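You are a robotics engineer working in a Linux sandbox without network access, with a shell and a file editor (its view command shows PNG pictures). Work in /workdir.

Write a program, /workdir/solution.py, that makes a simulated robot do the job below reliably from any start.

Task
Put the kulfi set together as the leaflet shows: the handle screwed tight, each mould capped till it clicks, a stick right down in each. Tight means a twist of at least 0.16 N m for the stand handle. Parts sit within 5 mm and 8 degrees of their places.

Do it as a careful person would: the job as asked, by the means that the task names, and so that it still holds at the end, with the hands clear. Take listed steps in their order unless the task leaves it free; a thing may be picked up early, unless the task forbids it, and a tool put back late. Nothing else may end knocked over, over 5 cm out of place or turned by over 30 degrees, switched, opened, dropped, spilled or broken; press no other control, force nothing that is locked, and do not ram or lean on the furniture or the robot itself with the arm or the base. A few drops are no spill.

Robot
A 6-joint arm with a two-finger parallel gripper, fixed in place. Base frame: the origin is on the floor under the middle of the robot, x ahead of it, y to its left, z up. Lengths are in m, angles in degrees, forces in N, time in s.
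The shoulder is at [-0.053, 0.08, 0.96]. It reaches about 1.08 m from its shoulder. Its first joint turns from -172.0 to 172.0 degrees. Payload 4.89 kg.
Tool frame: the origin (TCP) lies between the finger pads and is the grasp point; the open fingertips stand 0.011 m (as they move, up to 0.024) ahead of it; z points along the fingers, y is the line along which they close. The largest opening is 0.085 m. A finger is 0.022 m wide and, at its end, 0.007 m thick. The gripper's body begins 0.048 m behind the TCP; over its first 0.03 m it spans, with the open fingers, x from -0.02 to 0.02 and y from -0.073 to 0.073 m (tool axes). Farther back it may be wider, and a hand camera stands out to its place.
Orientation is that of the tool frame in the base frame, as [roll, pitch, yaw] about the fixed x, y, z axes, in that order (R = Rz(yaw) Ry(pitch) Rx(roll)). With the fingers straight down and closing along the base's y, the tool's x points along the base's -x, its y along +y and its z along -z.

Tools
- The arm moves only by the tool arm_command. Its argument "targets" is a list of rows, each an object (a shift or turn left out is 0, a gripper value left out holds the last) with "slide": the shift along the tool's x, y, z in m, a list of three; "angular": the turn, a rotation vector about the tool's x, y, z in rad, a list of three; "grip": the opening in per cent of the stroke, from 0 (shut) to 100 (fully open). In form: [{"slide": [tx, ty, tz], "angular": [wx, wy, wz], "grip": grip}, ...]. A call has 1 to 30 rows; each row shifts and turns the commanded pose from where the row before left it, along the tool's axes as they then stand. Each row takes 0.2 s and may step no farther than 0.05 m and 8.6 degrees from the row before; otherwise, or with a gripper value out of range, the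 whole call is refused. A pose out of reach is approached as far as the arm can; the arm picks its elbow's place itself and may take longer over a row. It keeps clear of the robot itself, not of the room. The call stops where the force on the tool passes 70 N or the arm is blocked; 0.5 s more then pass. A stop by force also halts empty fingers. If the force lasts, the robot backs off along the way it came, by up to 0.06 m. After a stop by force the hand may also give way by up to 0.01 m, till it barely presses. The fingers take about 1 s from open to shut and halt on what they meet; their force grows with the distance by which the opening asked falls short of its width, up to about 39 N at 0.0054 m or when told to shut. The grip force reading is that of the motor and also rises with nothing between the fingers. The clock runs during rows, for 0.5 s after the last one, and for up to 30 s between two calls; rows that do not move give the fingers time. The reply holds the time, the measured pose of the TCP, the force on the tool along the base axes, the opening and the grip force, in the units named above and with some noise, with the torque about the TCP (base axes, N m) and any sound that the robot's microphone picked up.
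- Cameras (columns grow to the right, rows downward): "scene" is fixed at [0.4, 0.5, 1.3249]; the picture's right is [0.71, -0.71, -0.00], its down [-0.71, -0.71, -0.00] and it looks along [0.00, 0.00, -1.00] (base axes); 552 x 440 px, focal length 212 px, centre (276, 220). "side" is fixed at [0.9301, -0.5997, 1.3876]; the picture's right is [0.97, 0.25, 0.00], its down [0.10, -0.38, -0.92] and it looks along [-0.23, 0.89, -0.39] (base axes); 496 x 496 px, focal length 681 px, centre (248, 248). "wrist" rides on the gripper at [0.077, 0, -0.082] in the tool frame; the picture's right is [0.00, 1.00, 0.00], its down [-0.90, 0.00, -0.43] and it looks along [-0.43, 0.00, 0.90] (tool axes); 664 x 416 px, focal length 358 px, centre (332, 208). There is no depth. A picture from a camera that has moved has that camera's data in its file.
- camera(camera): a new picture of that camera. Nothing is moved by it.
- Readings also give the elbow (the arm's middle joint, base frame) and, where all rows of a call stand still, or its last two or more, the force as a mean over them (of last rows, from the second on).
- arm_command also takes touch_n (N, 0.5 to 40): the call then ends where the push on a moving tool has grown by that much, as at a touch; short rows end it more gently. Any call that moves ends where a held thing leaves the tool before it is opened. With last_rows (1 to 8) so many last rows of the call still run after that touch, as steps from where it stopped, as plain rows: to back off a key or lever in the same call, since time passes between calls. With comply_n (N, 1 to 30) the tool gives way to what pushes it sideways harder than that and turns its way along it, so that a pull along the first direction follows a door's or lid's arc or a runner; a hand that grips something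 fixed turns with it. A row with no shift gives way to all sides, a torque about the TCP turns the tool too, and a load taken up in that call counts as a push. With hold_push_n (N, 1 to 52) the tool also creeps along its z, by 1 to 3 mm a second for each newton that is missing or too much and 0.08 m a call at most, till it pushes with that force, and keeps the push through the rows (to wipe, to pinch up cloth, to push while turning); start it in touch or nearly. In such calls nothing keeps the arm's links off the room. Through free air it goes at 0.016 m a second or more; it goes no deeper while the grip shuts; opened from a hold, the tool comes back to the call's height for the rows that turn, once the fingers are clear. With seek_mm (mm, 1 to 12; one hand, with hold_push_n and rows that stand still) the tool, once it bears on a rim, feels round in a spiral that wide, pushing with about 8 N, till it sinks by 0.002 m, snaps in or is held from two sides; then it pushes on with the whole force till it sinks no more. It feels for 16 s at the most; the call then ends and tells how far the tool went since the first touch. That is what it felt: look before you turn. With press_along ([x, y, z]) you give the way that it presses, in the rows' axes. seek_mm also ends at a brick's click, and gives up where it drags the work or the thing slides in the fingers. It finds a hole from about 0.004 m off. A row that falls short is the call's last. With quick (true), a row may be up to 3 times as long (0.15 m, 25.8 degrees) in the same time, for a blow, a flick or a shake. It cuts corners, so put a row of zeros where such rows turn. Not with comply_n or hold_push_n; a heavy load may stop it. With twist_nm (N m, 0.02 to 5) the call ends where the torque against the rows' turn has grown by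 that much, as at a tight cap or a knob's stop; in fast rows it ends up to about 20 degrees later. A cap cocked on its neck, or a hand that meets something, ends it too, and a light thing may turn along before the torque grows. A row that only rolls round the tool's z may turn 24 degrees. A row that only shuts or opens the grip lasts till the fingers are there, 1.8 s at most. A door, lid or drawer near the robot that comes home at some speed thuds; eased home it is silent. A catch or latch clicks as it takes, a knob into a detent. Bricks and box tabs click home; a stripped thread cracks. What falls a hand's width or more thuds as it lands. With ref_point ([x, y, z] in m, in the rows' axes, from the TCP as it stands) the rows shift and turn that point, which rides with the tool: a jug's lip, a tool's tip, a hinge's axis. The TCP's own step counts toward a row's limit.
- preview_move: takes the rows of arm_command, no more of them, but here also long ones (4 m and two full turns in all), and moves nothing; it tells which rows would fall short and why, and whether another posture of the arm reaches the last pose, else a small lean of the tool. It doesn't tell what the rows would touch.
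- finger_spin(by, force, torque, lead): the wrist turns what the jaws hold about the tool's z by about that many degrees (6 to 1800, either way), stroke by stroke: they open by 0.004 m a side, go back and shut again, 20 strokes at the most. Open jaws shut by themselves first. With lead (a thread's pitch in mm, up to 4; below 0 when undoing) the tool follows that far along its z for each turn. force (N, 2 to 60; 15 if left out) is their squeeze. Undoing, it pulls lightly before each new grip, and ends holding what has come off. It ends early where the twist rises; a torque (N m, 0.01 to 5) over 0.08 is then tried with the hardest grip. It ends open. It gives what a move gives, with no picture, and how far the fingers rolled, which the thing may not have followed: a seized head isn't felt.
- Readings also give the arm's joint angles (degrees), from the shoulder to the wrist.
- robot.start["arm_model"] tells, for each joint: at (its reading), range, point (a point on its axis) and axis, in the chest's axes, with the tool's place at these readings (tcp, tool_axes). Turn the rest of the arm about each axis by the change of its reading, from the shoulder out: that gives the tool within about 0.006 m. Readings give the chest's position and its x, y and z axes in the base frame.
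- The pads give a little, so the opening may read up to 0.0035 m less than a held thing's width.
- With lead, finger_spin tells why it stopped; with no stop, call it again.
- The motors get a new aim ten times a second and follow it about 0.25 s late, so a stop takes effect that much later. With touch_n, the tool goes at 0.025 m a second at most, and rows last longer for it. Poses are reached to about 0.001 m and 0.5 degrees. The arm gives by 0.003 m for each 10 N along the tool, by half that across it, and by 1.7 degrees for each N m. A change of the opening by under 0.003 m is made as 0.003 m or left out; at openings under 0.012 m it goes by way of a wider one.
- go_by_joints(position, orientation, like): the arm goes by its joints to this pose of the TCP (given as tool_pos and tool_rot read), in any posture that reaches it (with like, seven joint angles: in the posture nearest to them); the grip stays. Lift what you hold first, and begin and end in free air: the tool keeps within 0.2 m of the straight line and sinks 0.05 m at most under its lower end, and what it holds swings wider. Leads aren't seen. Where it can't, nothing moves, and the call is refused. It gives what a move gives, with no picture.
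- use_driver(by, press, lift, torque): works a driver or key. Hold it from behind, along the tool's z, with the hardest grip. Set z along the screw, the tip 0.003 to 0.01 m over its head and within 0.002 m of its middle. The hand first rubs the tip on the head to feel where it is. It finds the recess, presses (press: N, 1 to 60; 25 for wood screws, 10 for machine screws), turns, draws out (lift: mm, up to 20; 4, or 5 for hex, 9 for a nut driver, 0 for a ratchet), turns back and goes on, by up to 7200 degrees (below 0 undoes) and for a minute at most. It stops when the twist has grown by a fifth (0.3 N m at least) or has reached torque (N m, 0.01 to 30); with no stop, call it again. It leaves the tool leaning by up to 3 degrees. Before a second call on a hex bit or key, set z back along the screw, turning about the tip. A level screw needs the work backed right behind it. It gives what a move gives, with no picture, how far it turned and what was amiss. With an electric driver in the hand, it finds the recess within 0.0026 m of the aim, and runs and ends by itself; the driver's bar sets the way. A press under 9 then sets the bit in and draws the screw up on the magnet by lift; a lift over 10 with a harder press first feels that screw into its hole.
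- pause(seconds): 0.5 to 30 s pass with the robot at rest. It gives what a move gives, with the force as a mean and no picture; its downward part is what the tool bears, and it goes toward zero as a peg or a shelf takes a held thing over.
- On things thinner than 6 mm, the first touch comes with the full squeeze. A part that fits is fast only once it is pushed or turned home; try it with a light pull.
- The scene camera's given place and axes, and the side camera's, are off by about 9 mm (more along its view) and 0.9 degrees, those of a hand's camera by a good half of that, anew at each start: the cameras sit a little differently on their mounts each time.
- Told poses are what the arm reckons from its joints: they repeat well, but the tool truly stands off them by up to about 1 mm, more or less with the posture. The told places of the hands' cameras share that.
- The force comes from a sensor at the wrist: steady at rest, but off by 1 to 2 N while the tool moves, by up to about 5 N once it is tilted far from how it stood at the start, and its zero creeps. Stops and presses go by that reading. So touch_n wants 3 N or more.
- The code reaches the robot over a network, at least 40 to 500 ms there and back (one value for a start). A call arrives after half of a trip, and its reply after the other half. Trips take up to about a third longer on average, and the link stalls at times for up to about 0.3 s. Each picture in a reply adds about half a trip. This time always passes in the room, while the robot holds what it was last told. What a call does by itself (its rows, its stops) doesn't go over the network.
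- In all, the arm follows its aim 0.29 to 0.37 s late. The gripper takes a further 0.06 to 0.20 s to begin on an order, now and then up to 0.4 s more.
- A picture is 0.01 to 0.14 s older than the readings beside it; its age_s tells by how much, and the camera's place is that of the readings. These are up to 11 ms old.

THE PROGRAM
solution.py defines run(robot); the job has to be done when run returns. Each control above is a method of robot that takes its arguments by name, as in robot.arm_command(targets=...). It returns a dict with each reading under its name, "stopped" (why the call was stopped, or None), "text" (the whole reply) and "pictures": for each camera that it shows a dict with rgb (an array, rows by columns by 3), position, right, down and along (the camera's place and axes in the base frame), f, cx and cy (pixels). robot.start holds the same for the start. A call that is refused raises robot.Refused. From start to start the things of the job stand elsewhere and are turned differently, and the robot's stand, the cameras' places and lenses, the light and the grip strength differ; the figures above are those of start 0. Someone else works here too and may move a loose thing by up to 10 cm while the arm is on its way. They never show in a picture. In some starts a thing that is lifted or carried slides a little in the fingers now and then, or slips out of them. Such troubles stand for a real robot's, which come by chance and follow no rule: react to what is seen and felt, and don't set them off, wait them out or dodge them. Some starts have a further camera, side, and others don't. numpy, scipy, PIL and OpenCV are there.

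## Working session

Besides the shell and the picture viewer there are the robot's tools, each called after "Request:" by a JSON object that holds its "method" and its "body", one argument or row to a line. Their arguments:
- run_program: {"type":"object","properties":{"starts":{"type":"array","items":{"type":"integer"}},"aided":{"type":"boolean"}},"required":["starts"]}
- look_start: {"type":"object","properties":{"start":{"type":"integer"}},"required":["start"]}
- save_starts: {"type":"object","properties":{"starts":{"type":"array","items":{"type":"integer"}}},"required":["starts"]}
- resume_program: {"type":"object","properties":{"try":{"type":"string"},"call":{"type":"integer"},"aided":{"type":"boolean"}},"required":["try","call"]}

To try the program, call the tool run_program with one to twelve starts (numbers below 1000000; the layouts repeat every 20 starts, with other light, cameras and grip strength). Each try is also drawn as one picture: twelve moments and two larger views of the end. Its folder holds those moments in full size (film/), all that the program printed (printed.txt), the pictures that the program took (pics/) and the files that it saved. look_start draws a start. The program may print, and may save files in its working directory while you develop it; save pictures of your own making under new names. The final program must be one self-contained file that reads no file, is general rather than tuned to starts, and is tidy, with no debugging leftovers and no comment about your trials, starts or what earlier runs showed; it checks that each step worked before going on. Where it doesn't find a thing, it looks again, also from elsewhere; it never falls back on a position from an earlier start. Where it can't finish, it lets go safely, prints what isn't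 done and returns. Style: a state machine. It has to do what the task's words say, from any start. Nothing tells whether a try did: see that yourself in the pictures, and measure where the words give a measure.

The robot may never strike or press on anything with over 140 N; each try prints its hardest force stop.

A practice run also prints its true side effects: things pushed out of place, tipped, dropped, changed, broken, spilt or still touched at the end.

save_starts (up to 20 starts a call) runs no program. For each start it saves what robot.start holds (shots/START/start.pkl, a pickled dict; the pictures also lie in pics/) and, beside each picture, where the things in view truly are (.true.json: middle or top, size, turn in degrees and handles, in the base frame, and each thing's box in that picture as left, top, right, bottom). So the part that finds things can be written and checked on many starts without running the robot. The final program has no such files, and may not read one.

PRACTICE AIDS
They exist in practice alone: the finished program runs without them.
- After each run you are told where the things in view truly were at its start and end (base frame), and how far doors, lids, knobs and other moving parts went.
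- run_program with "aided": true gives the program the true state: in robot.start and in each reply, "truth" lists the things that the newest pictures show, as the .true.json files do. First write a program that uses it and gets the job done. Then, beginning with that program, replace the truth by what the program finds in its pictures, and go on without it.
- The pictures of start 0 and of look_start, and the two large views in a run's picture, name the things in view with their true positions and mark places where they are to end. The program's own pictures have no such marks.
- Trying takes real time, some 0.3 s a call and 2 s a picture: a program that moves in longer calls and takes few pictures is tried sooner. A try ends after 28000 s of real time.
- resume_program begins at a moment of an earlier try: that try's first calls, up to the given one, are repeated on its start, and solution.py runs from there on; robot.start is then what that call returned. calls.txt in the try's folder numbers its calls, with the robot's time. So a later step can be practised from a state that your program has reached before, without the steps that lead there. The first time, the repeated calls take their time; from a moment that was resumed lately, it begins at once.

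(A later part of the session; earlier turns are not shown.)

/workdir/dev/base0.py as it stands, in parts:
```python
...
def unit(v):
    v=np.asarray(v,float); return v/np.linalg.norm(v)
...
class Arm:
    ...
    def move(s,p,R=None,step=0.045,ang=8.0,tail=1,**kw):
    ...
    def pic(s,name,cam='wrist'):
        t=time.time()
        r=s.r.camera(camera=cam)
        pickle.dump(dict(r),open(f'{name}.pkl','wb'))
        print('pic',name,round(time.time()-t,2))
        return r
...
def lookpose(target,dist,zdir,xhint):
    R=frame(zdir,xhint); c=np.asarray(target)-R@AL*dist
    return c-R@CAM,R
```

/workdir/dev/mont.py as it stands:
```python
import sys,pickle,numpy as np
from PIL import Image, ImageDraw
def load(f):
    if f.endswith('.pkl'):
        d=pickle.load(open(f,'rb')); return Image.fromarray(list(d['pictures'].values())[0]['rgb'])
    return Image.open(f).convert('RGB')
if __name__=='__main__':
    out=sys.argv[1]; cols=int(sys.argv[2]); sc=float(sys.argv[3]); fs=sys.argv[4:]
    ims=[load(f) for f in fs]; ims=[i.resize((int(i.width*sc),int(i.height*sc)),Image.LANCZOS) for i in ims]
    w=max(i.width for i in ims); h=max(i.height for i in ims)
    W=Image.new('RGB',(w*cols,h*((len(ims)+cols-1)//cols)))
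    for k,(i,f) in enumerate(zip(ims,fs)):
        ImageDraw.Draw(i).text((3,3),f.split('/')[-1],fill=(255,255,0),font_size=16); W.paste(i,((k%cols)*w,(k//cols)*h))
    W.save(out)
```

View /workdir/v/a.png

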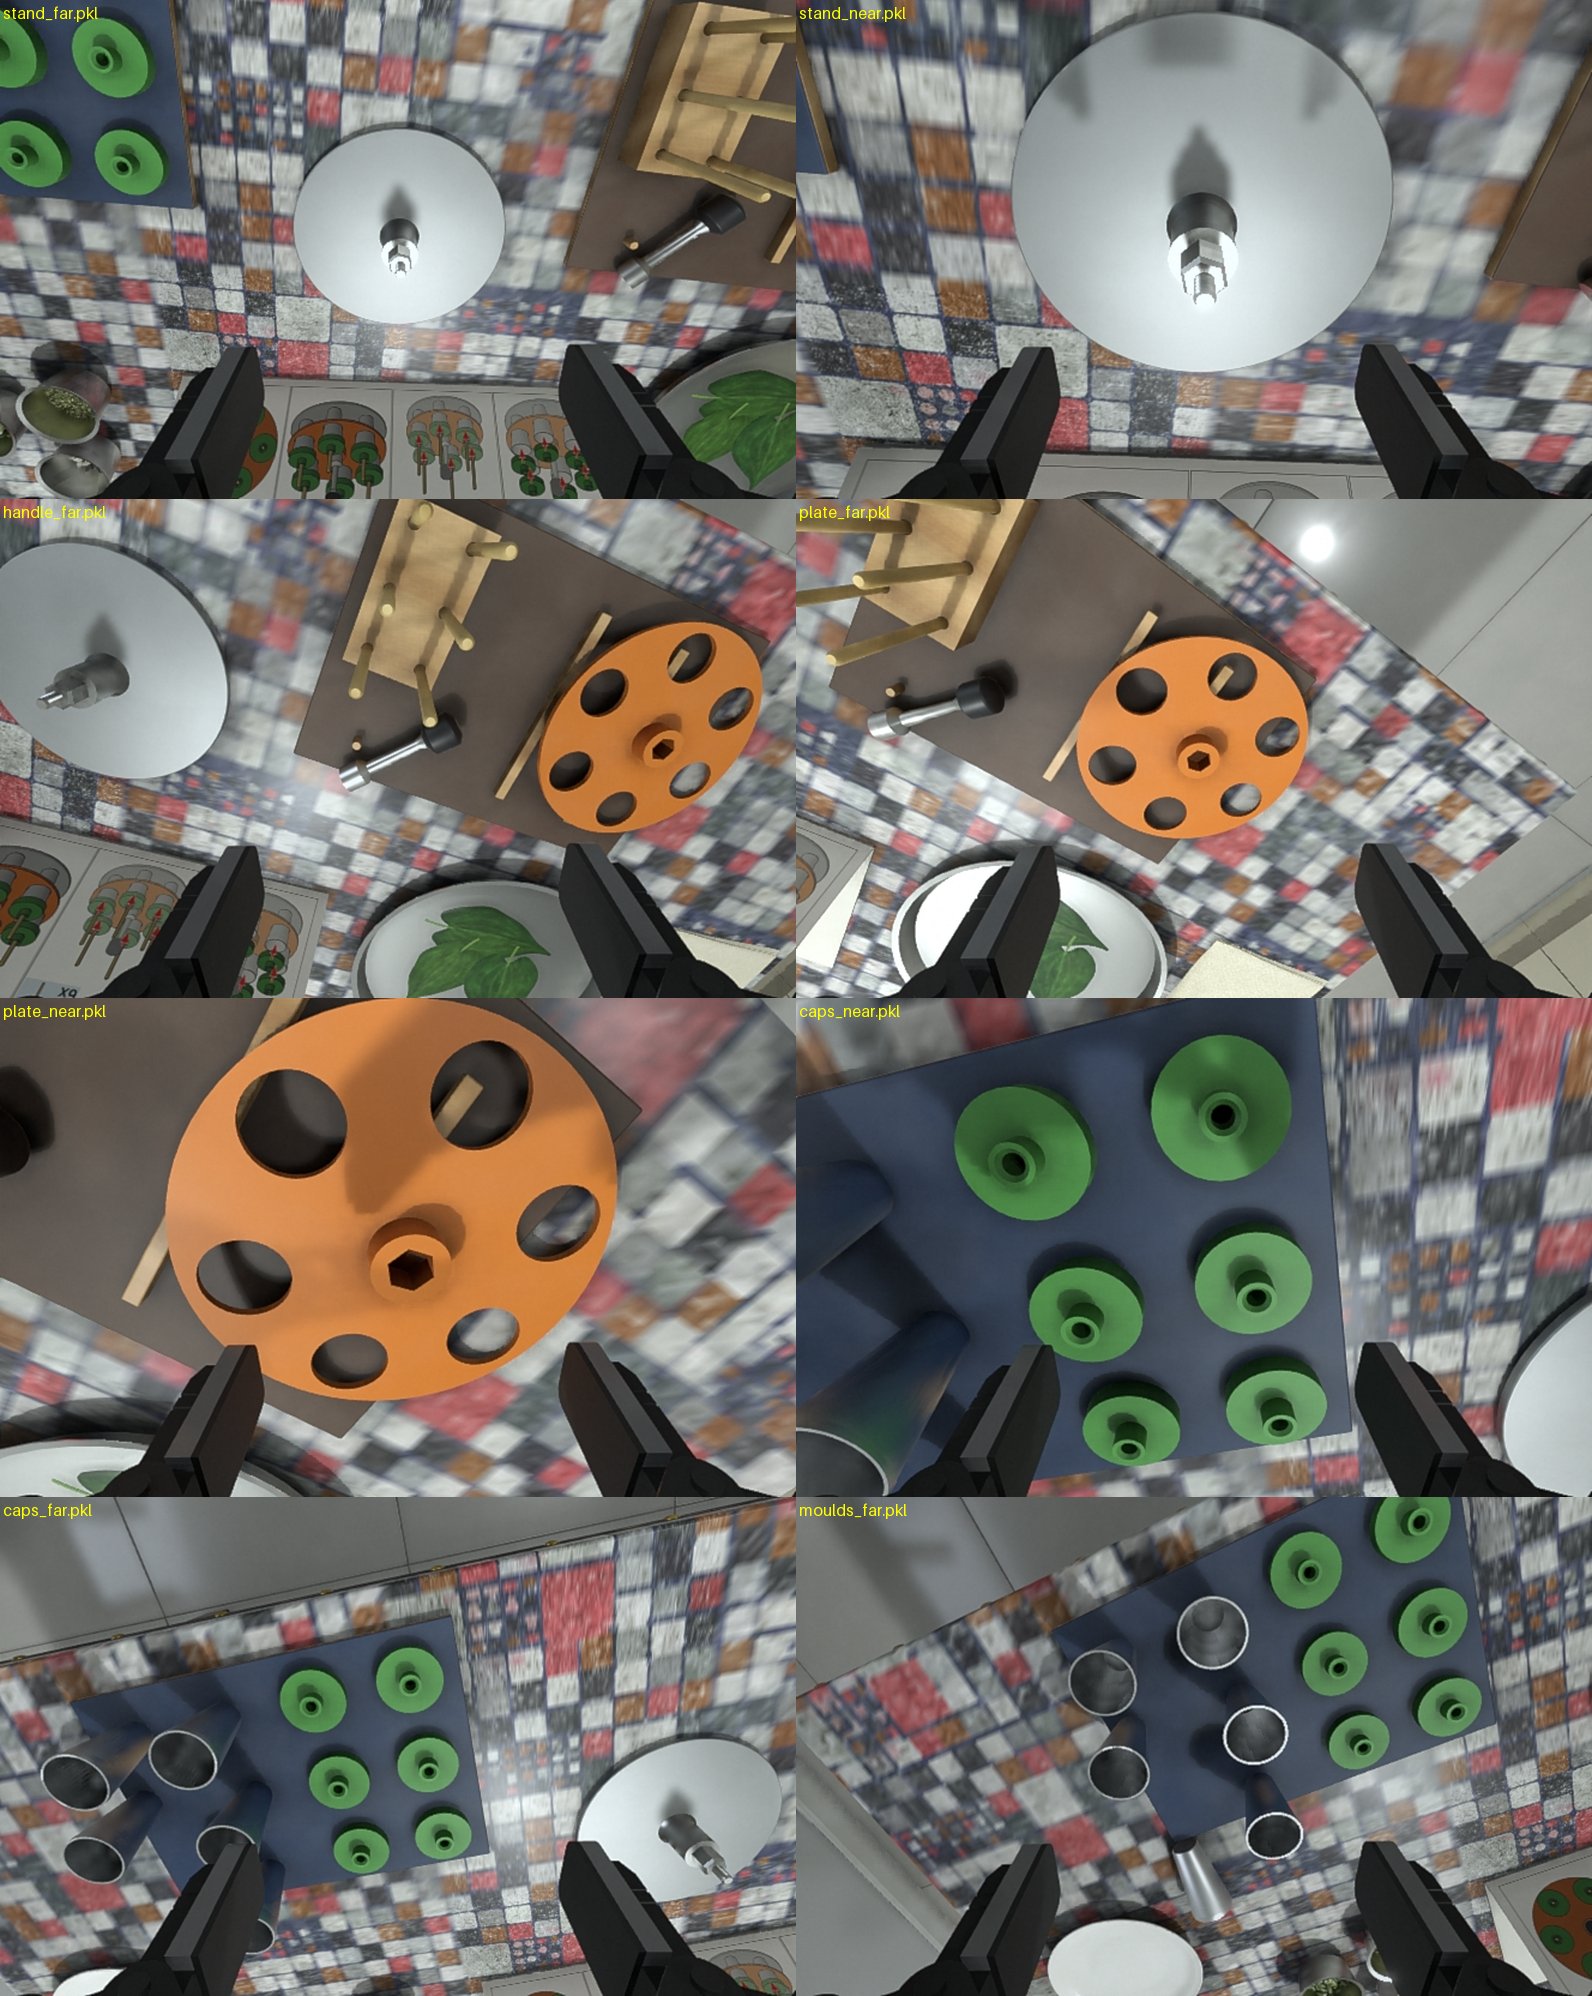

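```bash
cd /workdir/dev && cat > e2.py <<'EOF'
def run(robot):
    a=Arm(robot)
    def rad(p): return unit([p[0]-0.06,p[1],0])
    def view(name,tg,dist,tilt,az=0,roll=0):
        u=Rot.from_euler('z',az,degrees=True).apply(rad(tg))
        z=u*np.sin(np.radians(tilt))+np.array([0,0,-np.cos(np.radians(tilt))])
        x=-u*np.cos(np.radians(tilt))+np.array([0,0,-np.sin(np.radians(tilt))])
        x=Rot.from_rotvec(z*np.radians(roll)).apply(x)
        p,R=lookpose(tg,dist,z,x)
        a.move(p,R,tail=3); a.pic(name)
    a.move(a.p+[0,0,0.05])
    st=[0.582,0.657,0.815]
    view('s0',st,0.30,0); view('s1',st,0.16,0); view('s2',st,0.2,0,0,60); view('s3',st,0.2,0,0,-60); view('s4',st,0.2,0,0,120)
    view('s5',st,0.25,0,0,0)
    view('s6',st,0.22,35,0,0)
    view('s7',st,0.2,50,0,0)
    view('s7b',st,0.3,50,0,0)
    view('s8',st,0.3,0,0,0)
    view('s9',st,0.2,25,0,180*0+90)
    view('s10',st,0.3,0,0,0)
    h=[0.403,0.8,0.781]
    view('h0',h,0.35,0); view('h1',h,0.25,0,0,40)
    view('h2',h,0.35,0);
    c=[0.62,0.40,0.78]
    view('c0',c,0.35,0); view('c1',c,0.22,0); view('c2',c,0.22,30); view('c3',c,0.3,30)
    m=[0.78,0.30,0.82]
    view('m0',m,0.35,0); view('m1',m,0.25,0); view('m2',m,0.25,30); 
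    m=[0.935,0.358,0.776]
    view('m3',m,0.35,10); view('m4',m,0.25,10)
EOF
cat base0.py e2.py > ../solution.py
```

```text
(no output)
```

Request:
{"method": "run_program", "body": {
  "starts": [0]
}}

```text
start 0: the program ran to its end; ended at 71 s after 49 calls; force stops 0; side effects: none; picture: runs/003_start0/film.png
truly, at the start (base frame, m): kulfi stand middle [0.582, 0.657, 0.796], turned 31.0 degrees; mould plate middle [0.22, 0.87, 0.784], turned 56.0 degrees; kulfi mould middle [0.706, 0.271, 0.805], turned -44.0 degrees; bamboo stick middle [0.305, 0.684, 0.83], turned -46.0 degrees; kulfi mould middle [0.756, 0.323, 0.805], turned -44.0 degrees; bamboo stick middle [0.334, 0.712, 0.83], turned -46.0 degrees; kulfi mould middle [0.824, 0.371, 0.805], turned -160.0 degrees; bamboo stick middle [0.363, 0.74, 0.83], turned -46.0 degrees; kulfi mould middle [0.759, 0.22, 0.805], turned -44.0 degrees; bamboo stick middle [0.332, 0.657, 0.83], turned -46.0 degrees; kulfi mould middle [0.816, 0.249, 0.805], turned 42.0 degrees; bamboo stick middle [0.361, 0.685, 0.83], turned -46.0 degrees; kulfi mould middle [0.935, 0.358, 0.776], turned 139.0 degrees; bamboo stick middle [0.389, 0.712, 0.83], turned -46.0 degrees; stand handle middle [0.403, 0.8, 0.781], turned 5.0 degrees; mould cap middle [0.599, 0.374, 0.779], turned -44.0 degrees
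truly, at the end (base frame, m): kulfi stand middle [0.535, 0.63, 0.796], turned 31.0 degrees; mould plate middle [0.22, 0.87, 0.784], turned 56.0 degrees; kulfi mould middle [0.706, 0.271, 0.805], turned -44.0 degrees; bamboo stick middle [0.305, 0.684, 0.83], turned -46.0 degrees; kulfi mould middle [0.756, 0.323, 0.805], turned -44.0 degrees; bamboo stick middle [0.334, 0.712, 0.83], turned -46.0 degrees; kulfi mould middle [0.824, 0.371, 0.805], turned -160.0 degrees; bamboo stick middle [0.363, 0.74, 0.83], turned -46.0 degrees; kulfi mould middle [0.759, 0.22, 0.805], turned -44.0 degrees; bamboo stick middle [0.332, 0.657, 0.83], turned -46.0 degrees; kulfi mould middle [0.816, 0.249, 0.805], turned 42.0 degrees; bamboo stick middle [0.361, 0.685, 0.83], turned -46.0 degrees; kulfi mould middle [0.935, 0.358, 0.776], turned 139.0 degrees; bamboo stick middle [0.389, 0.712, 0.83], turned -46.0 degrees; stand handle middle [0.403, 0.8, 0.781], turned 5.0 degrees; mould cap middle [0.599, 0.374, 0.779], turned -44.0 degrees
0.2] 0.37 None F [-1.2, 1.5, 0.6] t 28.9 q [38.0, 41.0, 0.0, 106.3, 196.6, 79.8, -8.4] [] 1.17
pic s7 0.56
move [0.4712 0.5176 0.8966] err [0.7 0.5 0.3] 0.28 None F [-0.9, 1.5, 0.3] t 31.0 q [35.0, 30.3, 0.0, 122.9, 201.9, 77.1, -10.7] [] 1.24
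pic s7b 0.55
move [0.5497 0.6163 1.0039] err [-0.5 -0.1  0.2] 0.36 None F [-0.5, -0.4, 0.1] t 33.9 q [41.8, 41.9, 0.0, 52.6, 94.7, 90.2, -9.9] [] 1.58
pic s8 0.61
move [0.549  0.63   0.9043] err [-0.9  0.  -0.4] 0.19 None F [-0.1, 0.9, 0.8] t 37.8 q [41.2, 38.0, 0.0, 85.0, 147.8, 85.8, 80.7] [] 2.03
pic s9 0.51
move [0.5497 0.6163 1.0039] err [0.9 0.2 0.3] 0.4 None F [-0.3, -0.1, -0.3] t 41.7 q [41.6, 42.3, 0.0, 51.7, 93.8, 89.8, -10.1] [] 1.81
pic s10 0.62
move [0.374  0.7325 1.015 ] err [-0.   0.1 -0.9] 0.19 None F [0.1, -0.4, 0.3] t 44.2 q [57.1, 43.7, 0.0, 47.8, 91.5, 90.0, -9.5] [] 1.5
pic h0 0.58
move [0.3758 0.7863 0.9247] err [ 0.8 -0.4  0.4] 0.3 None F [-0.3, -0.2, 0.2] t 46.7 q [59.0, 54.7, 0.0, 41.0, 95.6, 90.2, 32.0] [] 1.5
pic h1 0.55
move [0.374  0.7325 1.015 ] err [ 0.1 -0.3  0.5] 0.59 None F [-0.9, 0.2, 0.0] t 49.2 q [57.0, 43.5, 0.0, 48.1, 91.8, 89.6, -9.5] [] 1.53
pic h2 0.54
move [0.5602 0.3573 1.014 ] err [1.9 0.9 0.8] 0.67 None F [-0.4, 0.4, 0.5] t 52.7 q [23.0, 17.1, 0.0, 89.1, 106.5, 90.2, -13.0] [] 1.86
pic c0 0.58
move [0.6057 0.3898 0.8966] err [-0.2  0.1 -0.2] 0.35 None F [-0.3, 0.1, 0.3] t 54.7 q [24.0, 30.3, 0.0, 88.4, 118.4, 89.9, -11.4] [] 1.01
pic c1 0.49
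move [0.5602 0.3573 0.8722] err [-0.1  0.2  0.1] 0.3 None F [-0.6, 0.9, 1.1] t 57.0 q [19.9, 22.3, 0.0, 122.3, 173.4, 82.5, -13.6] [] 1.11
pic c2 0.59
move [0.5065 0.3189 0.9176] err [-0.7 -0.5 -1. ] 0.23 None F [-0.6, 0.7, 0.5] t 58.9 q [17.2, 9.1, 0.0, 131.3, 169.4, 81.0, -15.9] [] 1.0
pic c3 0.61
move [0.7122 0.2717 1.054 ] err [ 0.5 -0.3 -0.2] 0.24 None F [-0.2, 0.4, 0.0] t 61.6 q [11.6, 28.7, 0.0, 66.6, 95.1, 89.8, -11.2] [] 1.38
pic m0 0.53
move [0.7519 0.2883 0.9637] err [0.4 0.2 0.5] 0.13 None F [-0.3, -0.1, 0.3] t 63.8 q [12.3, 37.1, 0.0, 66.6, 103.8, 90.0, -10.4] [] 1.01
pic m1 0.5
move [0.6893 0.2622 0.9292] err [-0.6 -0.  -0.1] 0.28 None F [-0.5, 1.0, 0.6] t 66.0 q [8.9, 22.8, 0.0, 109.0, 161.2, 83.3, -11.8] [] 1.13
pic m2 0.62
move [0.8304 0.3152 0.9937] err [-0.   0.3 -0.4] 0.16 None F [-0.4, 0.4, 0.1] t 68.3 q [12.5, 43.4, 0.0, 54.6, 108.0, 88.2, -9.7] [] 1.14
pic m3 0.53
move [0.8841 0.3372 0.9122] err [ 0.4 -0.1  0.5] 0.15 None F [-0.5, 0.3, 0.5] t 70.5 q [13.1, 56.1, 0.0, 43.1, 109.0, 88.3, -9.0] [] 0.99
pic m4 0.52
```

```bash
cd /workdir/runs/003_start0; python3 ../../dev/mont.py ../../v/a.png 3 0.85 s0.pkl s1.pkl s2.pkl s3.pkl s4.pkl s5.pkl s6.pkl s7.pkl s7b.pkl s9.pkl h0.pkl h1.pkl c1.pkl c2.pkl m1.pkl m2.pkl m3.pkl m4.pkl
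```

```text
(no output)
```

View /workdir/v/a.png

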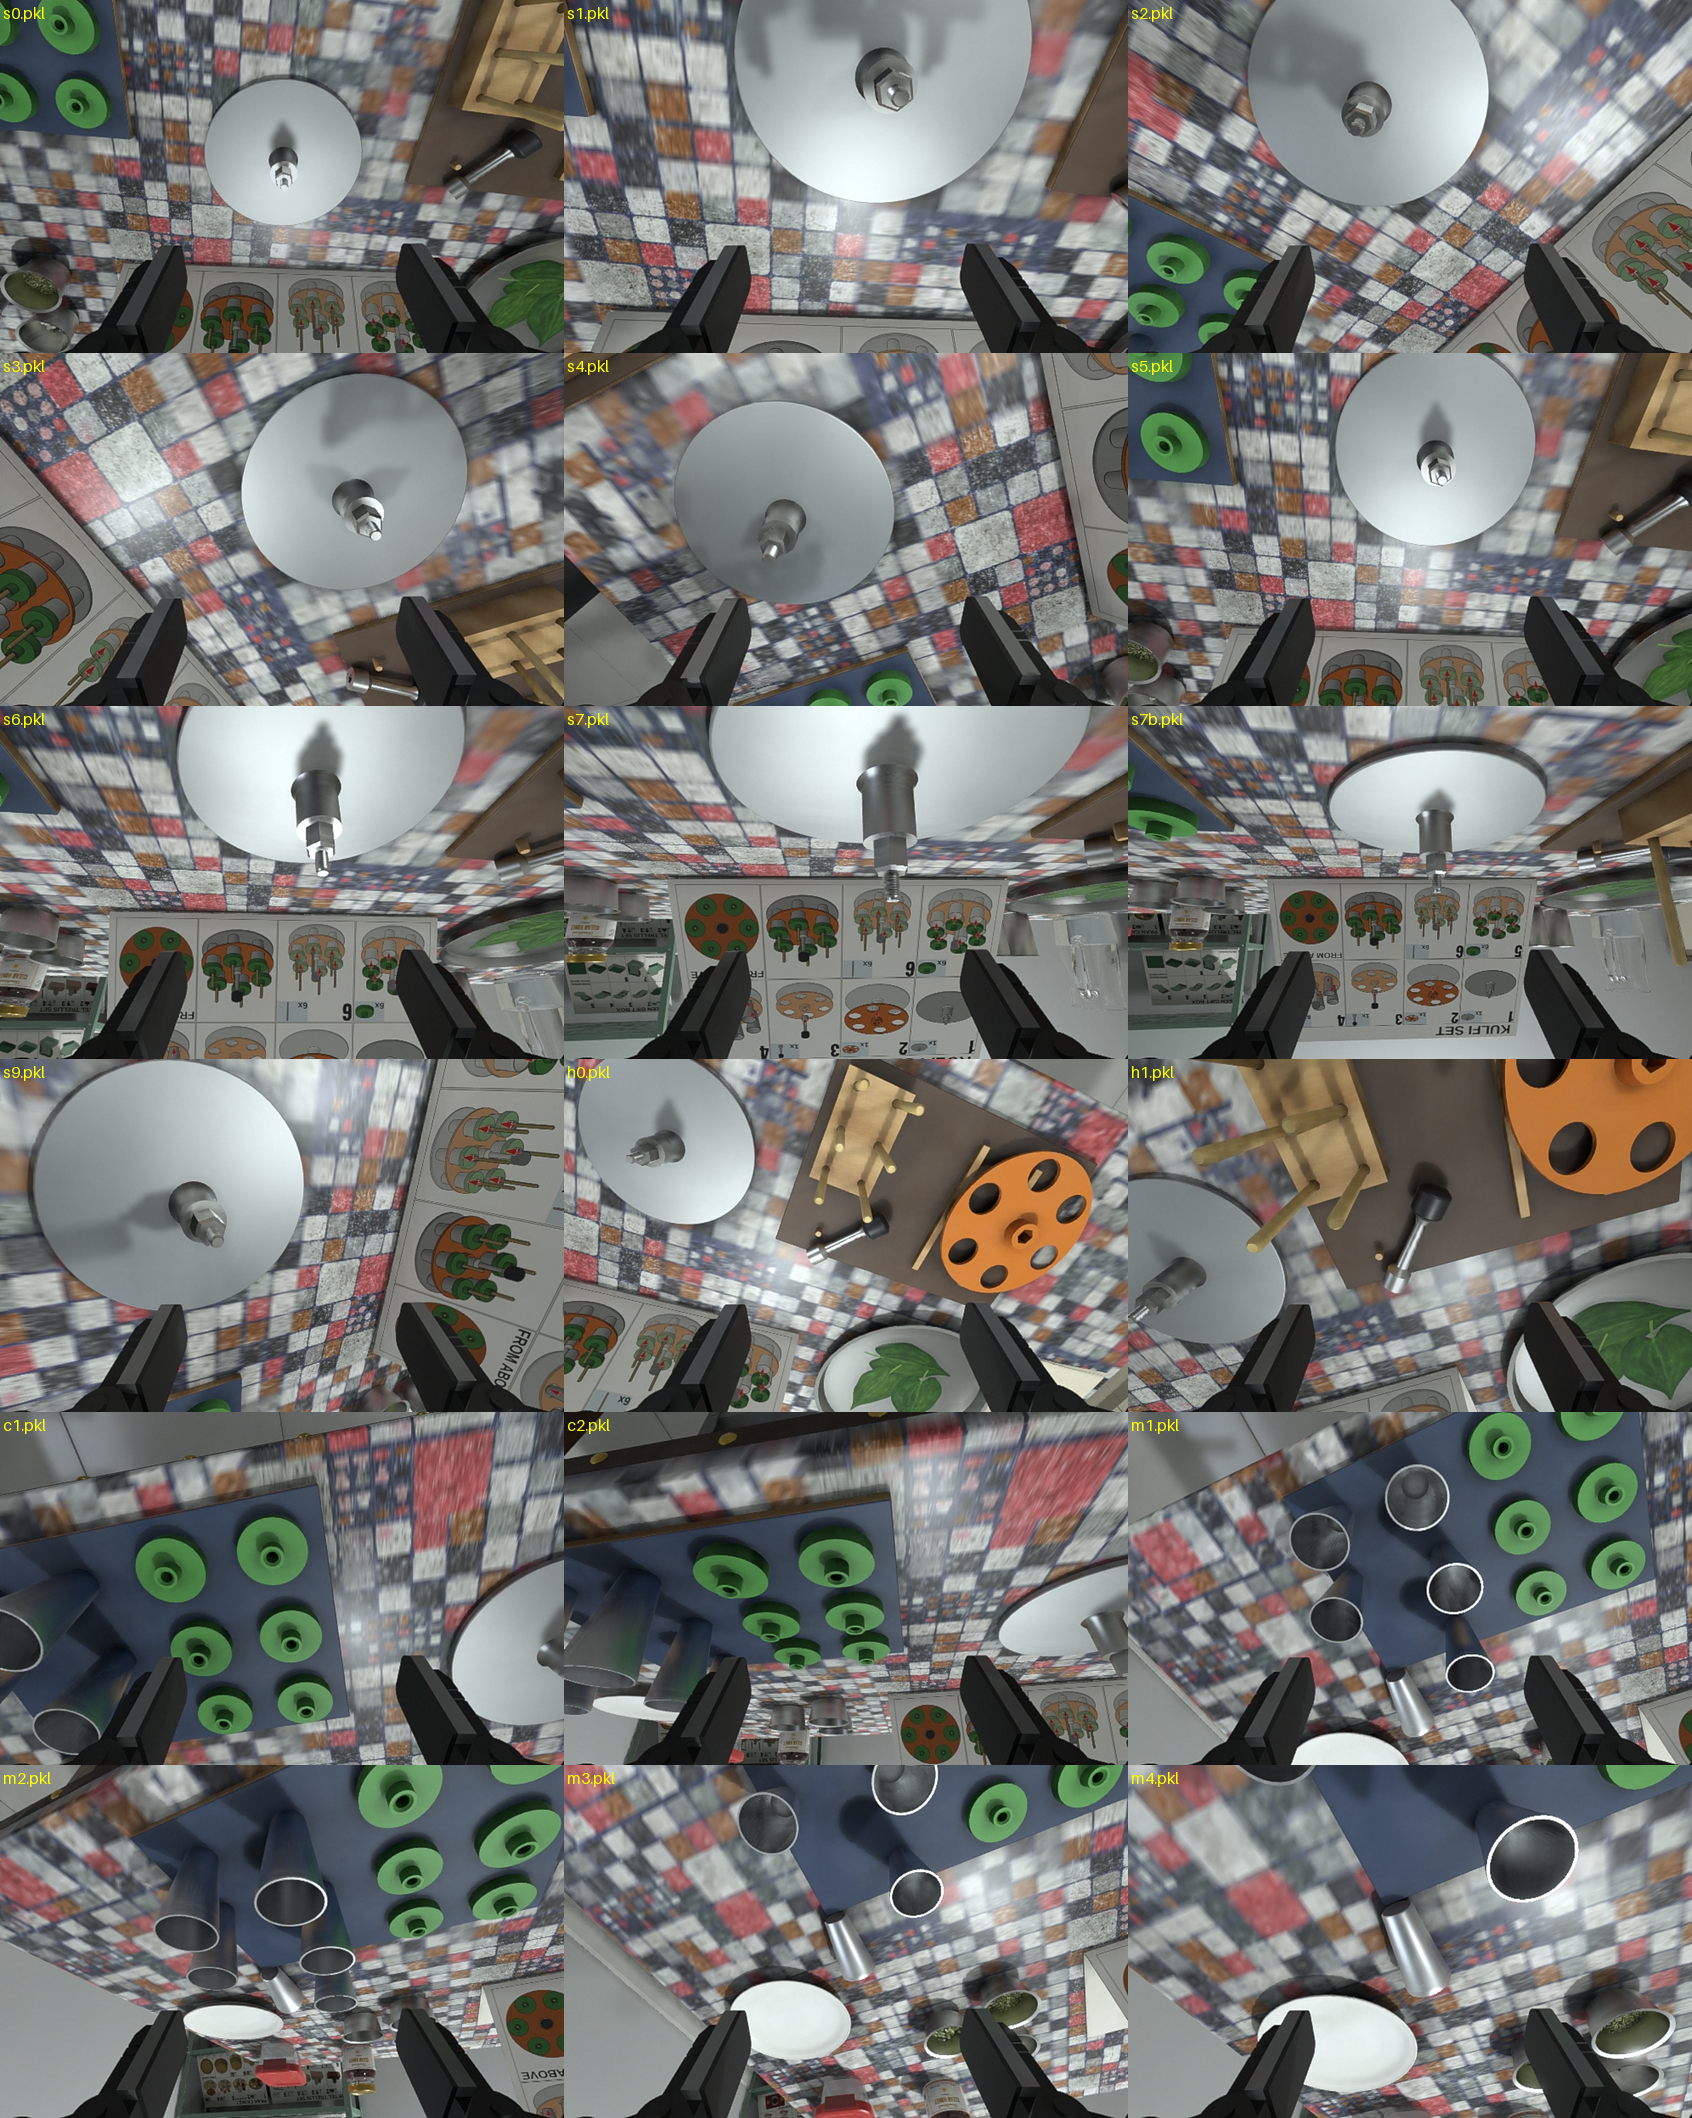

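```bash
cd /workdir/dev && cat > ba.py <<'EOF'
import pickle,sys,glob,time,numpy as np,cv2
from scipy.spatial.transform import Rotation as Rot
from scipy.optimize import least_squares
def load(f):
    p=pickle.load(open(f,'rb'))['pictures']['wrist']
    p['Rc']=np.column_stack([p['right'],p['down'],p['along']]); 
    u,s,vt=np.linalg.svd(p['Rc']); p['Rc']=u@vt
    p['c']=np.array(p['position']); p['name']=f
    return p
def cam(p,x):
    return p['c']+p['Rc']@x[:3], p['Rc']@Rot.from_rotvec(x[3:6]).as_matrix()
def rays(p,uv,x):
    c,R=cam(p,x); f=p['f']*(1+(x[8] if len(x)>8 else 0))
    n=np.column_stack([(uv[:,0]-p['cx']+0.5)/f,(uv[:,1]-p['cy']+0.5)/f])
    k=x[7] if len(x)>7 else 0
    n=n*(1+k*(n**2).sum(1))[:,None]
    return c,np.column_stack([n,np.ones(len(n))])@R.T
def plane(p,uv,x,z):
    c,d=rays(p,uv,x); return c+d*((z-c[2])/d[:,2])[:,None]
def calib(P,free=7,verbose=True):
    sift=cv2.SIFT_create(1500)
    for p in P:
        g=cv2.cvtColor(p['rgb'],cv2.COLOR_RGB2GRAY)
        k,d=sift.detectAndCompute(g,None); p['uv']=np.array([q.pt for q in k])-0.25; p['d']=d
    x=np.zeros(9); x[6]=0.76
    M=[]
    bf=cv2.BFMatcher()
    for i in range(len(P)):
        for j in range(i):
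            m=[a for a,b in bf.knnMatch(P[i]['d'],P[j]['d'],k=2) if a.distance<0.75*b.distance]
            if len(m)<10: continue
            a=P[i]['uv'][[q.queryIdx for q in m]]; b=P[j]['uv'][[q.trainIdx for q in m]]
            ok=np.linalg.norm(plane(P[i],a,x,.76)-plane(P[j],b,x,.76),axis=1)<0.03
            if ok.sum()<10: continue
            H,inl=cv2.findHomography(a[ok],b[ok],cv2.RANSAC,1.5)
            if H is None or inl.sum()<15: continue
            inl=inl.ravel()>0
            M.append((i,j,a[ok][inl],b[ok][inl]))
    def res(y):
        xx=x.copy(); xx[:free]=y
        out=[]
        for i,j,a,b in M:
            A=plane(P[i],a,xx,xx[6]);B=plane(P[j],b,xx,xx[6])
            w=1/np.hypot(np.linalg.norm(A-P[i]['c'],axis=1)**2/(P[i]['c'][2]-.76),np.linalg.norm(B-P[j]['c'],axis=1)**2/(P[j]['c'][2]-.76))*358
            out.append(((A-B)[:,:2]*w[:,None]).ravel())
        return np.concatenate(out)
    r=least_squares(res,x[:free],loss='soft_l1',f_scale=0.4,x_scale=0.01)
    x[:free]=r.x
    if verbose: print(len(M),len(r.fun)//2,'t',np.round(x[:3]*1000,2),'r',np.round(np.degrees(x[3:6]),3),'z',round(x[6],5),x[7:],'med',np.median(abs(r.fun)))
    return x
if __name__=='__main__':
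    P=[load(f) for f in sorted(glob.glob(sys.argv[1]+'/*.pkl'))]
    for fr in(7,8,9):
        t=time.time(); x=calib(P,fr); print(time.time()-t)
        if fr==7: np.save(sys.argv[1]+'/x.npy',x)
EOF
python3 ba.py ../runs/003_start0; python3 ba.py ../runs/002_start0
```

```text
129 17031 t [-4.1  -5.   -4.79] r [-0.158  0.183  0.423] z 0.7598 [0. 0.] med 0.113021297430968
5.5160973072052
129 17031 t [-4.1  -5.   -4.69] r [-0.158  0.184  0.423] z 0.7598 [0.00058328 0.        ] med 0.11291721728995328
5.2275495529174805
129 17031 t [-4.11 -4.93 -4.4 ] r [-0.147  0.186  0.423] z 0.75983 [ 0.00037509 -0.00110029] med 0.11274785876310364
5.402003765106201
19 1472 t [ -3.52 -17.84  22.25] r [-0.119  0.118  0.426] z 0.72971 [0. 0.] med 0.09963290379511718
0.7961118221282959
19 1472 t [ -3.41 -17.79  22.36] r [-0.117  0.111  0.421] z 0.72975 [0.00081468 0.        ] med 0.09863163303823944
0.8200898170471191
19 1472 t [ -3.42 -17.43  21.89] r [-0.11   0.111  0.421] z 0.73045 [ 0.00067496 -0.00056409] med 0.09775973001951241
0.8515605926513672
```

```bash
cd /workdir/dev && cat > crop.py <<'EOF'
import sys
from mont import load
from PIL import Image, ImageDraw
# out scale  file:x0,y0,x1,y1 ...
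out=sys.argv[1]; sc=int(sys.argv[2]); ims=[]
for a in sys.argv[3:]:
    f,b=a.split(':'); b=[int(v) for v in b.split(',')]
    im=load(f).crop(b).resize(((b[2]-b[0])*sc,(b[3]-b[1])*sc),Image.BICUBIC)
    d=ImageDraw.Draw(im)
    for x in range((b[0]+9)//10*10,b[2],10):
        X=(x-b[0]+.5)*sc; d.line([X,0,X,8],fill=(255,255,0)); 
        if x%20==0: d.text((X-8,10),str(x),fill=(255,255,0))
    for y in range((b[1]+9)//10*10,b[3],10):
        Y=(y-b[1]+.5)*sc; d.line([0,Y,8,Y],fill=(255,255,0)); d.text((10,Y-5),str(y),fill=(255,255,0))
    ims.append(im)
W=Image.new('RGB',(sum(i.width for i in ims),max(i.height for i in ims))); x=0
for i in ims: W.paste(i,(x,0)); x+=i.width
W.save(out)
EOF
R=../runs/003_start0; python3 crop.py ../v/a.png 5 $R/s7.pkl:330,50,440,245 $R/s6.pkl:320,50,430,245 $R/s1.pkl:330,30,440,160
```

```text
(no output)
```

View /workdir/v/a.png

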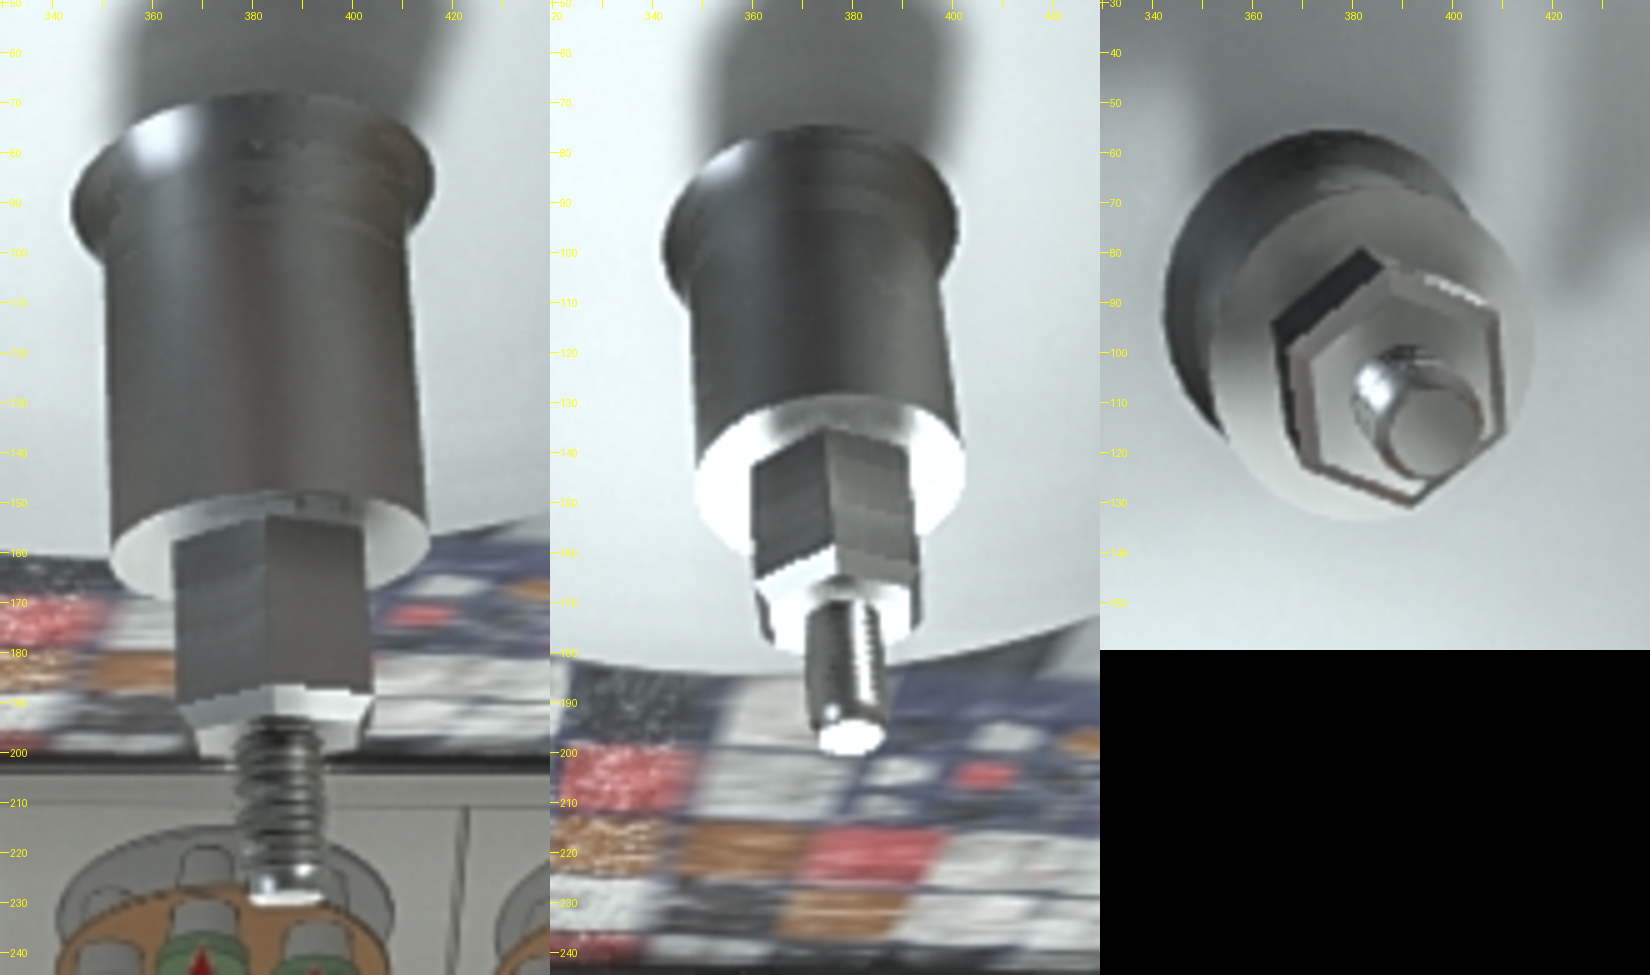

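```bash
cd /workdir/dev && cat > rect.py <<'EOF'
from ba import *
from PIL import Image, ImageDraw
def proj(p,x,X):
    c,R=cam(p,x); q=(np.asarray(X)-c)@R
    return np.stack([q[...,0]/q[...,2]*p['f']+p['cx']-.5,q[...,1]/q[...,2]*p['f']+p['cy']-.5],-1)
def rect(p,x,o,ex,ey,xr,yr,s=8,grid=10,curves=()):
    o,ex,ey=map(np.asarray,(o,ex,ey))
    a=np.arange(xr[0],xr[1],1/s)+.5/s; b=np.arange(yr[1],yr[0],-1/s)-.5/s
    X=o+a[None,:,None]*ex/1000+b[:,None,None]*ey/1000
    uv=proj(p,x,X).astype(np.float32)
    im=Image.fromarray(cv2.remap(p['rgb'],uv[...,0],uv[...,1],cv2.INTER_CUBIC))
    d=ImageDraw.Draw(im,'RGBA')
    if grid:
      for v in range(int(np.ceil(xr[0]/grid))*grid,xr[1],grid):
        d.line([(v-xr[0])*s,0,(v-xr[0])*s,im.height],fill=(0,255,255,90)); d.text(((v-xr[0])*s+2,2),str(v),fill=(255,255,0))
      for v in range(int(np.ceil(yr[0]/grid))*grid,yr[1],grid):
        d.line([0,(yr[1]-v)*s,im.width,(yr[1]-v)*s],fill=(0,255,255,90)); d.text((2,(yr[1]-v)*s+2),str(v),fill=(255,255,0))
    c,R=cam(p,x); n=np.cross(ex,ey)
    for C in curves:
        D=C-c; Y=c+D*(((o-c)@n)/(D@n))[:,None]-o
        d.line([((y@ex*1000-xr[0])*s,(yr[1]-y@ey*1000)*s) for y in Y],fill=(255,0,0,255))
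    return im
def side(p,x,o,xr,yr,axis=(0,0,1),**k):
    c,R=cam(p,x); v=np.asarray(o)-c; ex=np.cross(v,axis); ex/=np.linalg.norm(ex)
    return rect(p,x,o,ex,axis,xr,yr,**k)
def top(p,x,o,r,**k): return rect(p,x,o,[1,0,0],[0,1,0],(-r,r),(-r,r),**k)
def circ(o,r,z=0,n=72,a0=0,R=np.eye(3)):
    t=np.radians(a0)+np.linspace(0,2*np.pi,n+1)
    return np.asarray(o)+np.column_stack([r*np.cos(t),r*np.sin(t),t*0+z])@R.T/1000
def row(ims,out):
    W=Image.new('RGB',(sum(i.width for i in ims),max(i.height for i in ims))); x=0
    for i in ims: W.paste(i,(x,0)); x+=i.width
    W.save(out)
def tri(obs,x):
    A=np.zeros((3,3));b=np.zeros(3)
    for p,uv in obs:
        c,d=rays(p,np.array([uv],float),x); d=d[0]/np.linalg.norm(d); M=np.eye(3)-np.outer(d,d); A+=M; b+=M@c
    return np.linalg.solve(A,b)
EOF
cat > m1.py <<'EOF'
from rect import *
D='../runs/003_start0/'; x=np.load(D+'x.npy'); L=lambda n:load(D+n+'.pkl')
t=tri([(L('s7'),(386.7,229.3)),(L('s6'),(379,196.7)),(L('s1'),(396,115.5))],x); print(t)
o=[t[0],t[1],0.76]
cv=[circ(o,13,42),circ(o,16,4),circ(o,90,4),circ(o,90,0),circ(o,8/.866,42,6,31+30),circ(o,8/.866,57.5,6,31+30),circ(o,6.8/.866,59,6,31+30),circ(o,3.4,73)]
row([side(L('s7'),x,o,(-25,25),(-5,80),s=11,grid=5,curves=cv),side(L('s6'),x,o,(-25,25),(-5,80),s=11,grid=5,curves=cv),top(L('s1'),x,[t[0],t[1],.819],22,s=14,grid=5,curves=cv)],'../v/a.png')
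row([side(L('s7b'),x,o,(-100,100),(-40,80),s=5,grid=0,curves=cv),top(L('s5'),x,[t[0],t[1],.764],100,s=3,grid=0,curves=cv)],'../v/b.png')
EOF
python3 m1.py
```

```text
[0.53531902 0.62894616 0.83293051]
```

View /workdir/v/a.png

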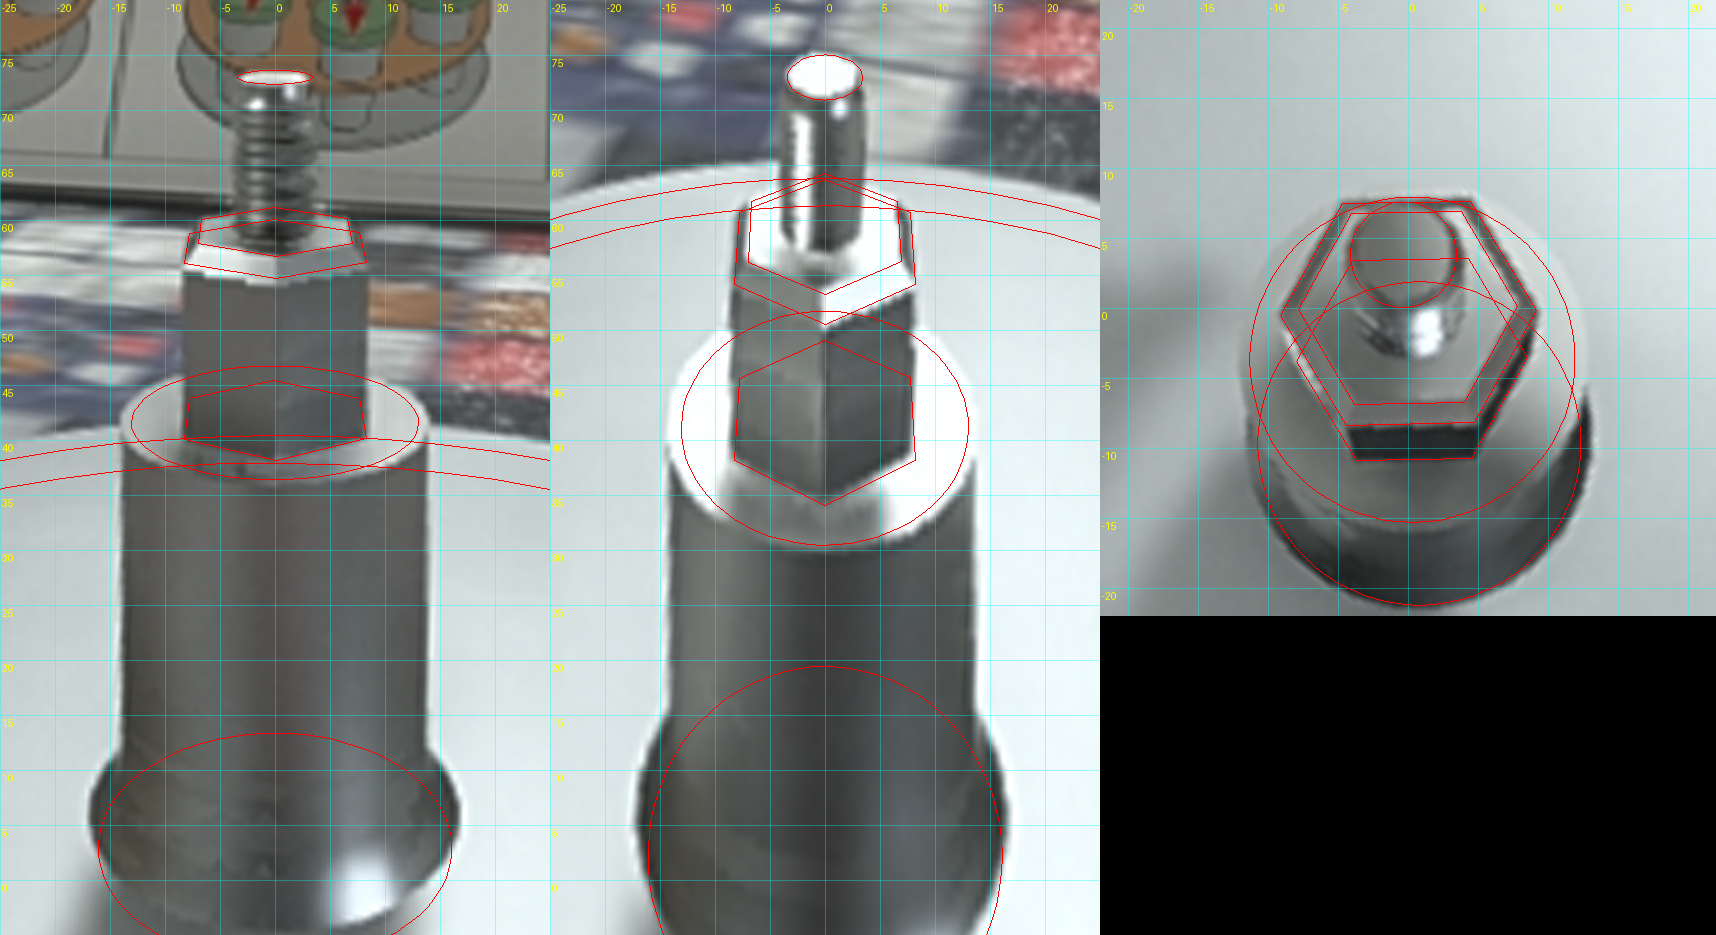

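View /workdir/v/b.png

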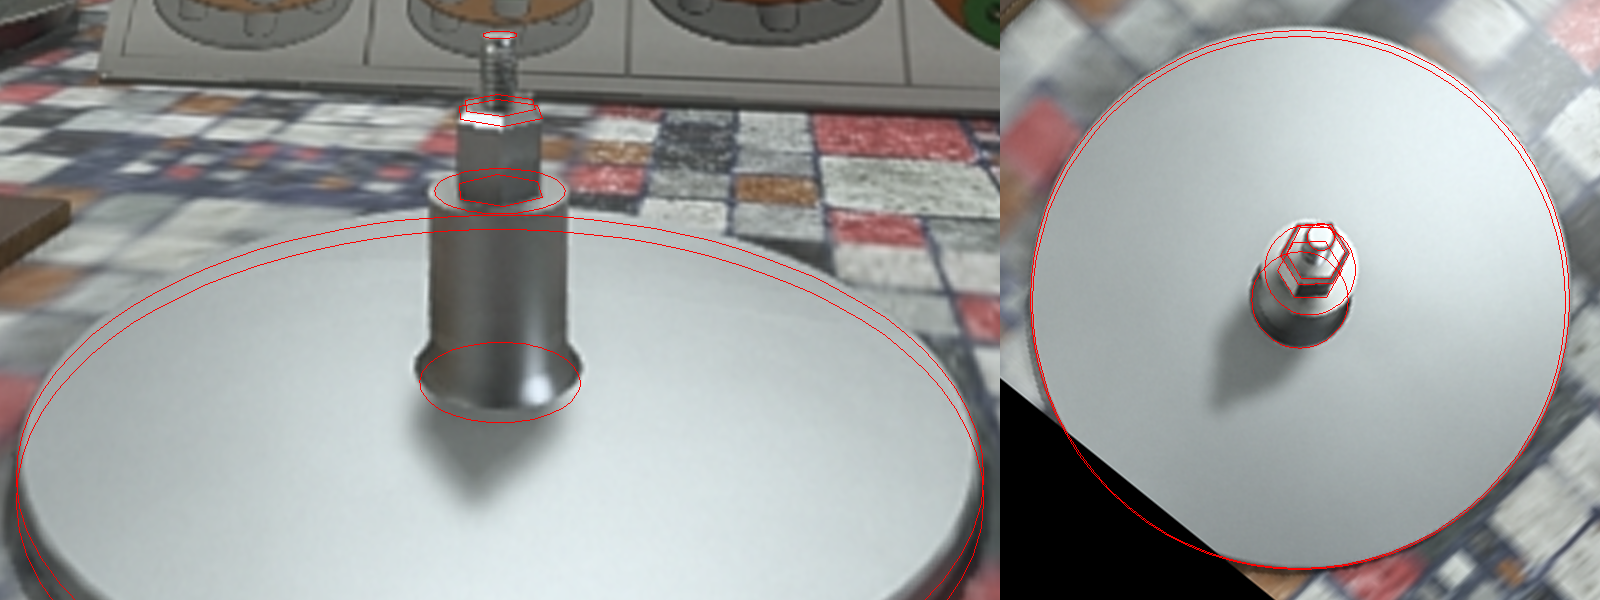

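```bash
cd /workdir/dev && cat > m2.py <<'EOF'
from rect import *
D='../runs/003_start0/'; x=np.load(D+'x.npy'); L=lambda n:load(D+n+'.pkl'); L2=lambda n:load('../runs/002_start0/'+n+'.pkl')
# caps
o=np.array([0.599,0.373,0.768])
cv=[circ(o,24.5,0),circ(o,24.5,10),circ(o,8,22),circ(o,4,22),circ(o,8,10)]
row([side(L('c2'),x,o,(-30,30),(-25,40),s=9,grid=5,curves=cv),side(L('c3'),x,o,(-30,30),(-25,40),s=9,grid=5,curves=cv),top(L2('caps_near'),x,o+[0,0,.022],30,s=9,grid=5,curves=cv)],'../v/a.png')
o=np.array([0.706,0.270,0.768])
cv=[circ(o,21,75),circ(o,12,0)]
ims=[side(L('m2'),x,o,(-30,30),(-20,100),s=7,grid=5,curves=cv),top(L('m1'),x,o+[0,0,.075],30,s=7,grid=5,curves=cv)]
ims+=[top(L('m4'),x,[0.935,0.357,0.776],50,s=7,grid=10)]
row(ims,'../v/b.png')
row([top(L('h1'),x,[0.403,0.799,0.781],60,s=7,grid=10),top(L2('plate_far'),x,[0.403,0.799,0.781],60,s=7,grid=10)],'../v/c.png')
EOF
python3 m2.py
```

```text
(no output)
```

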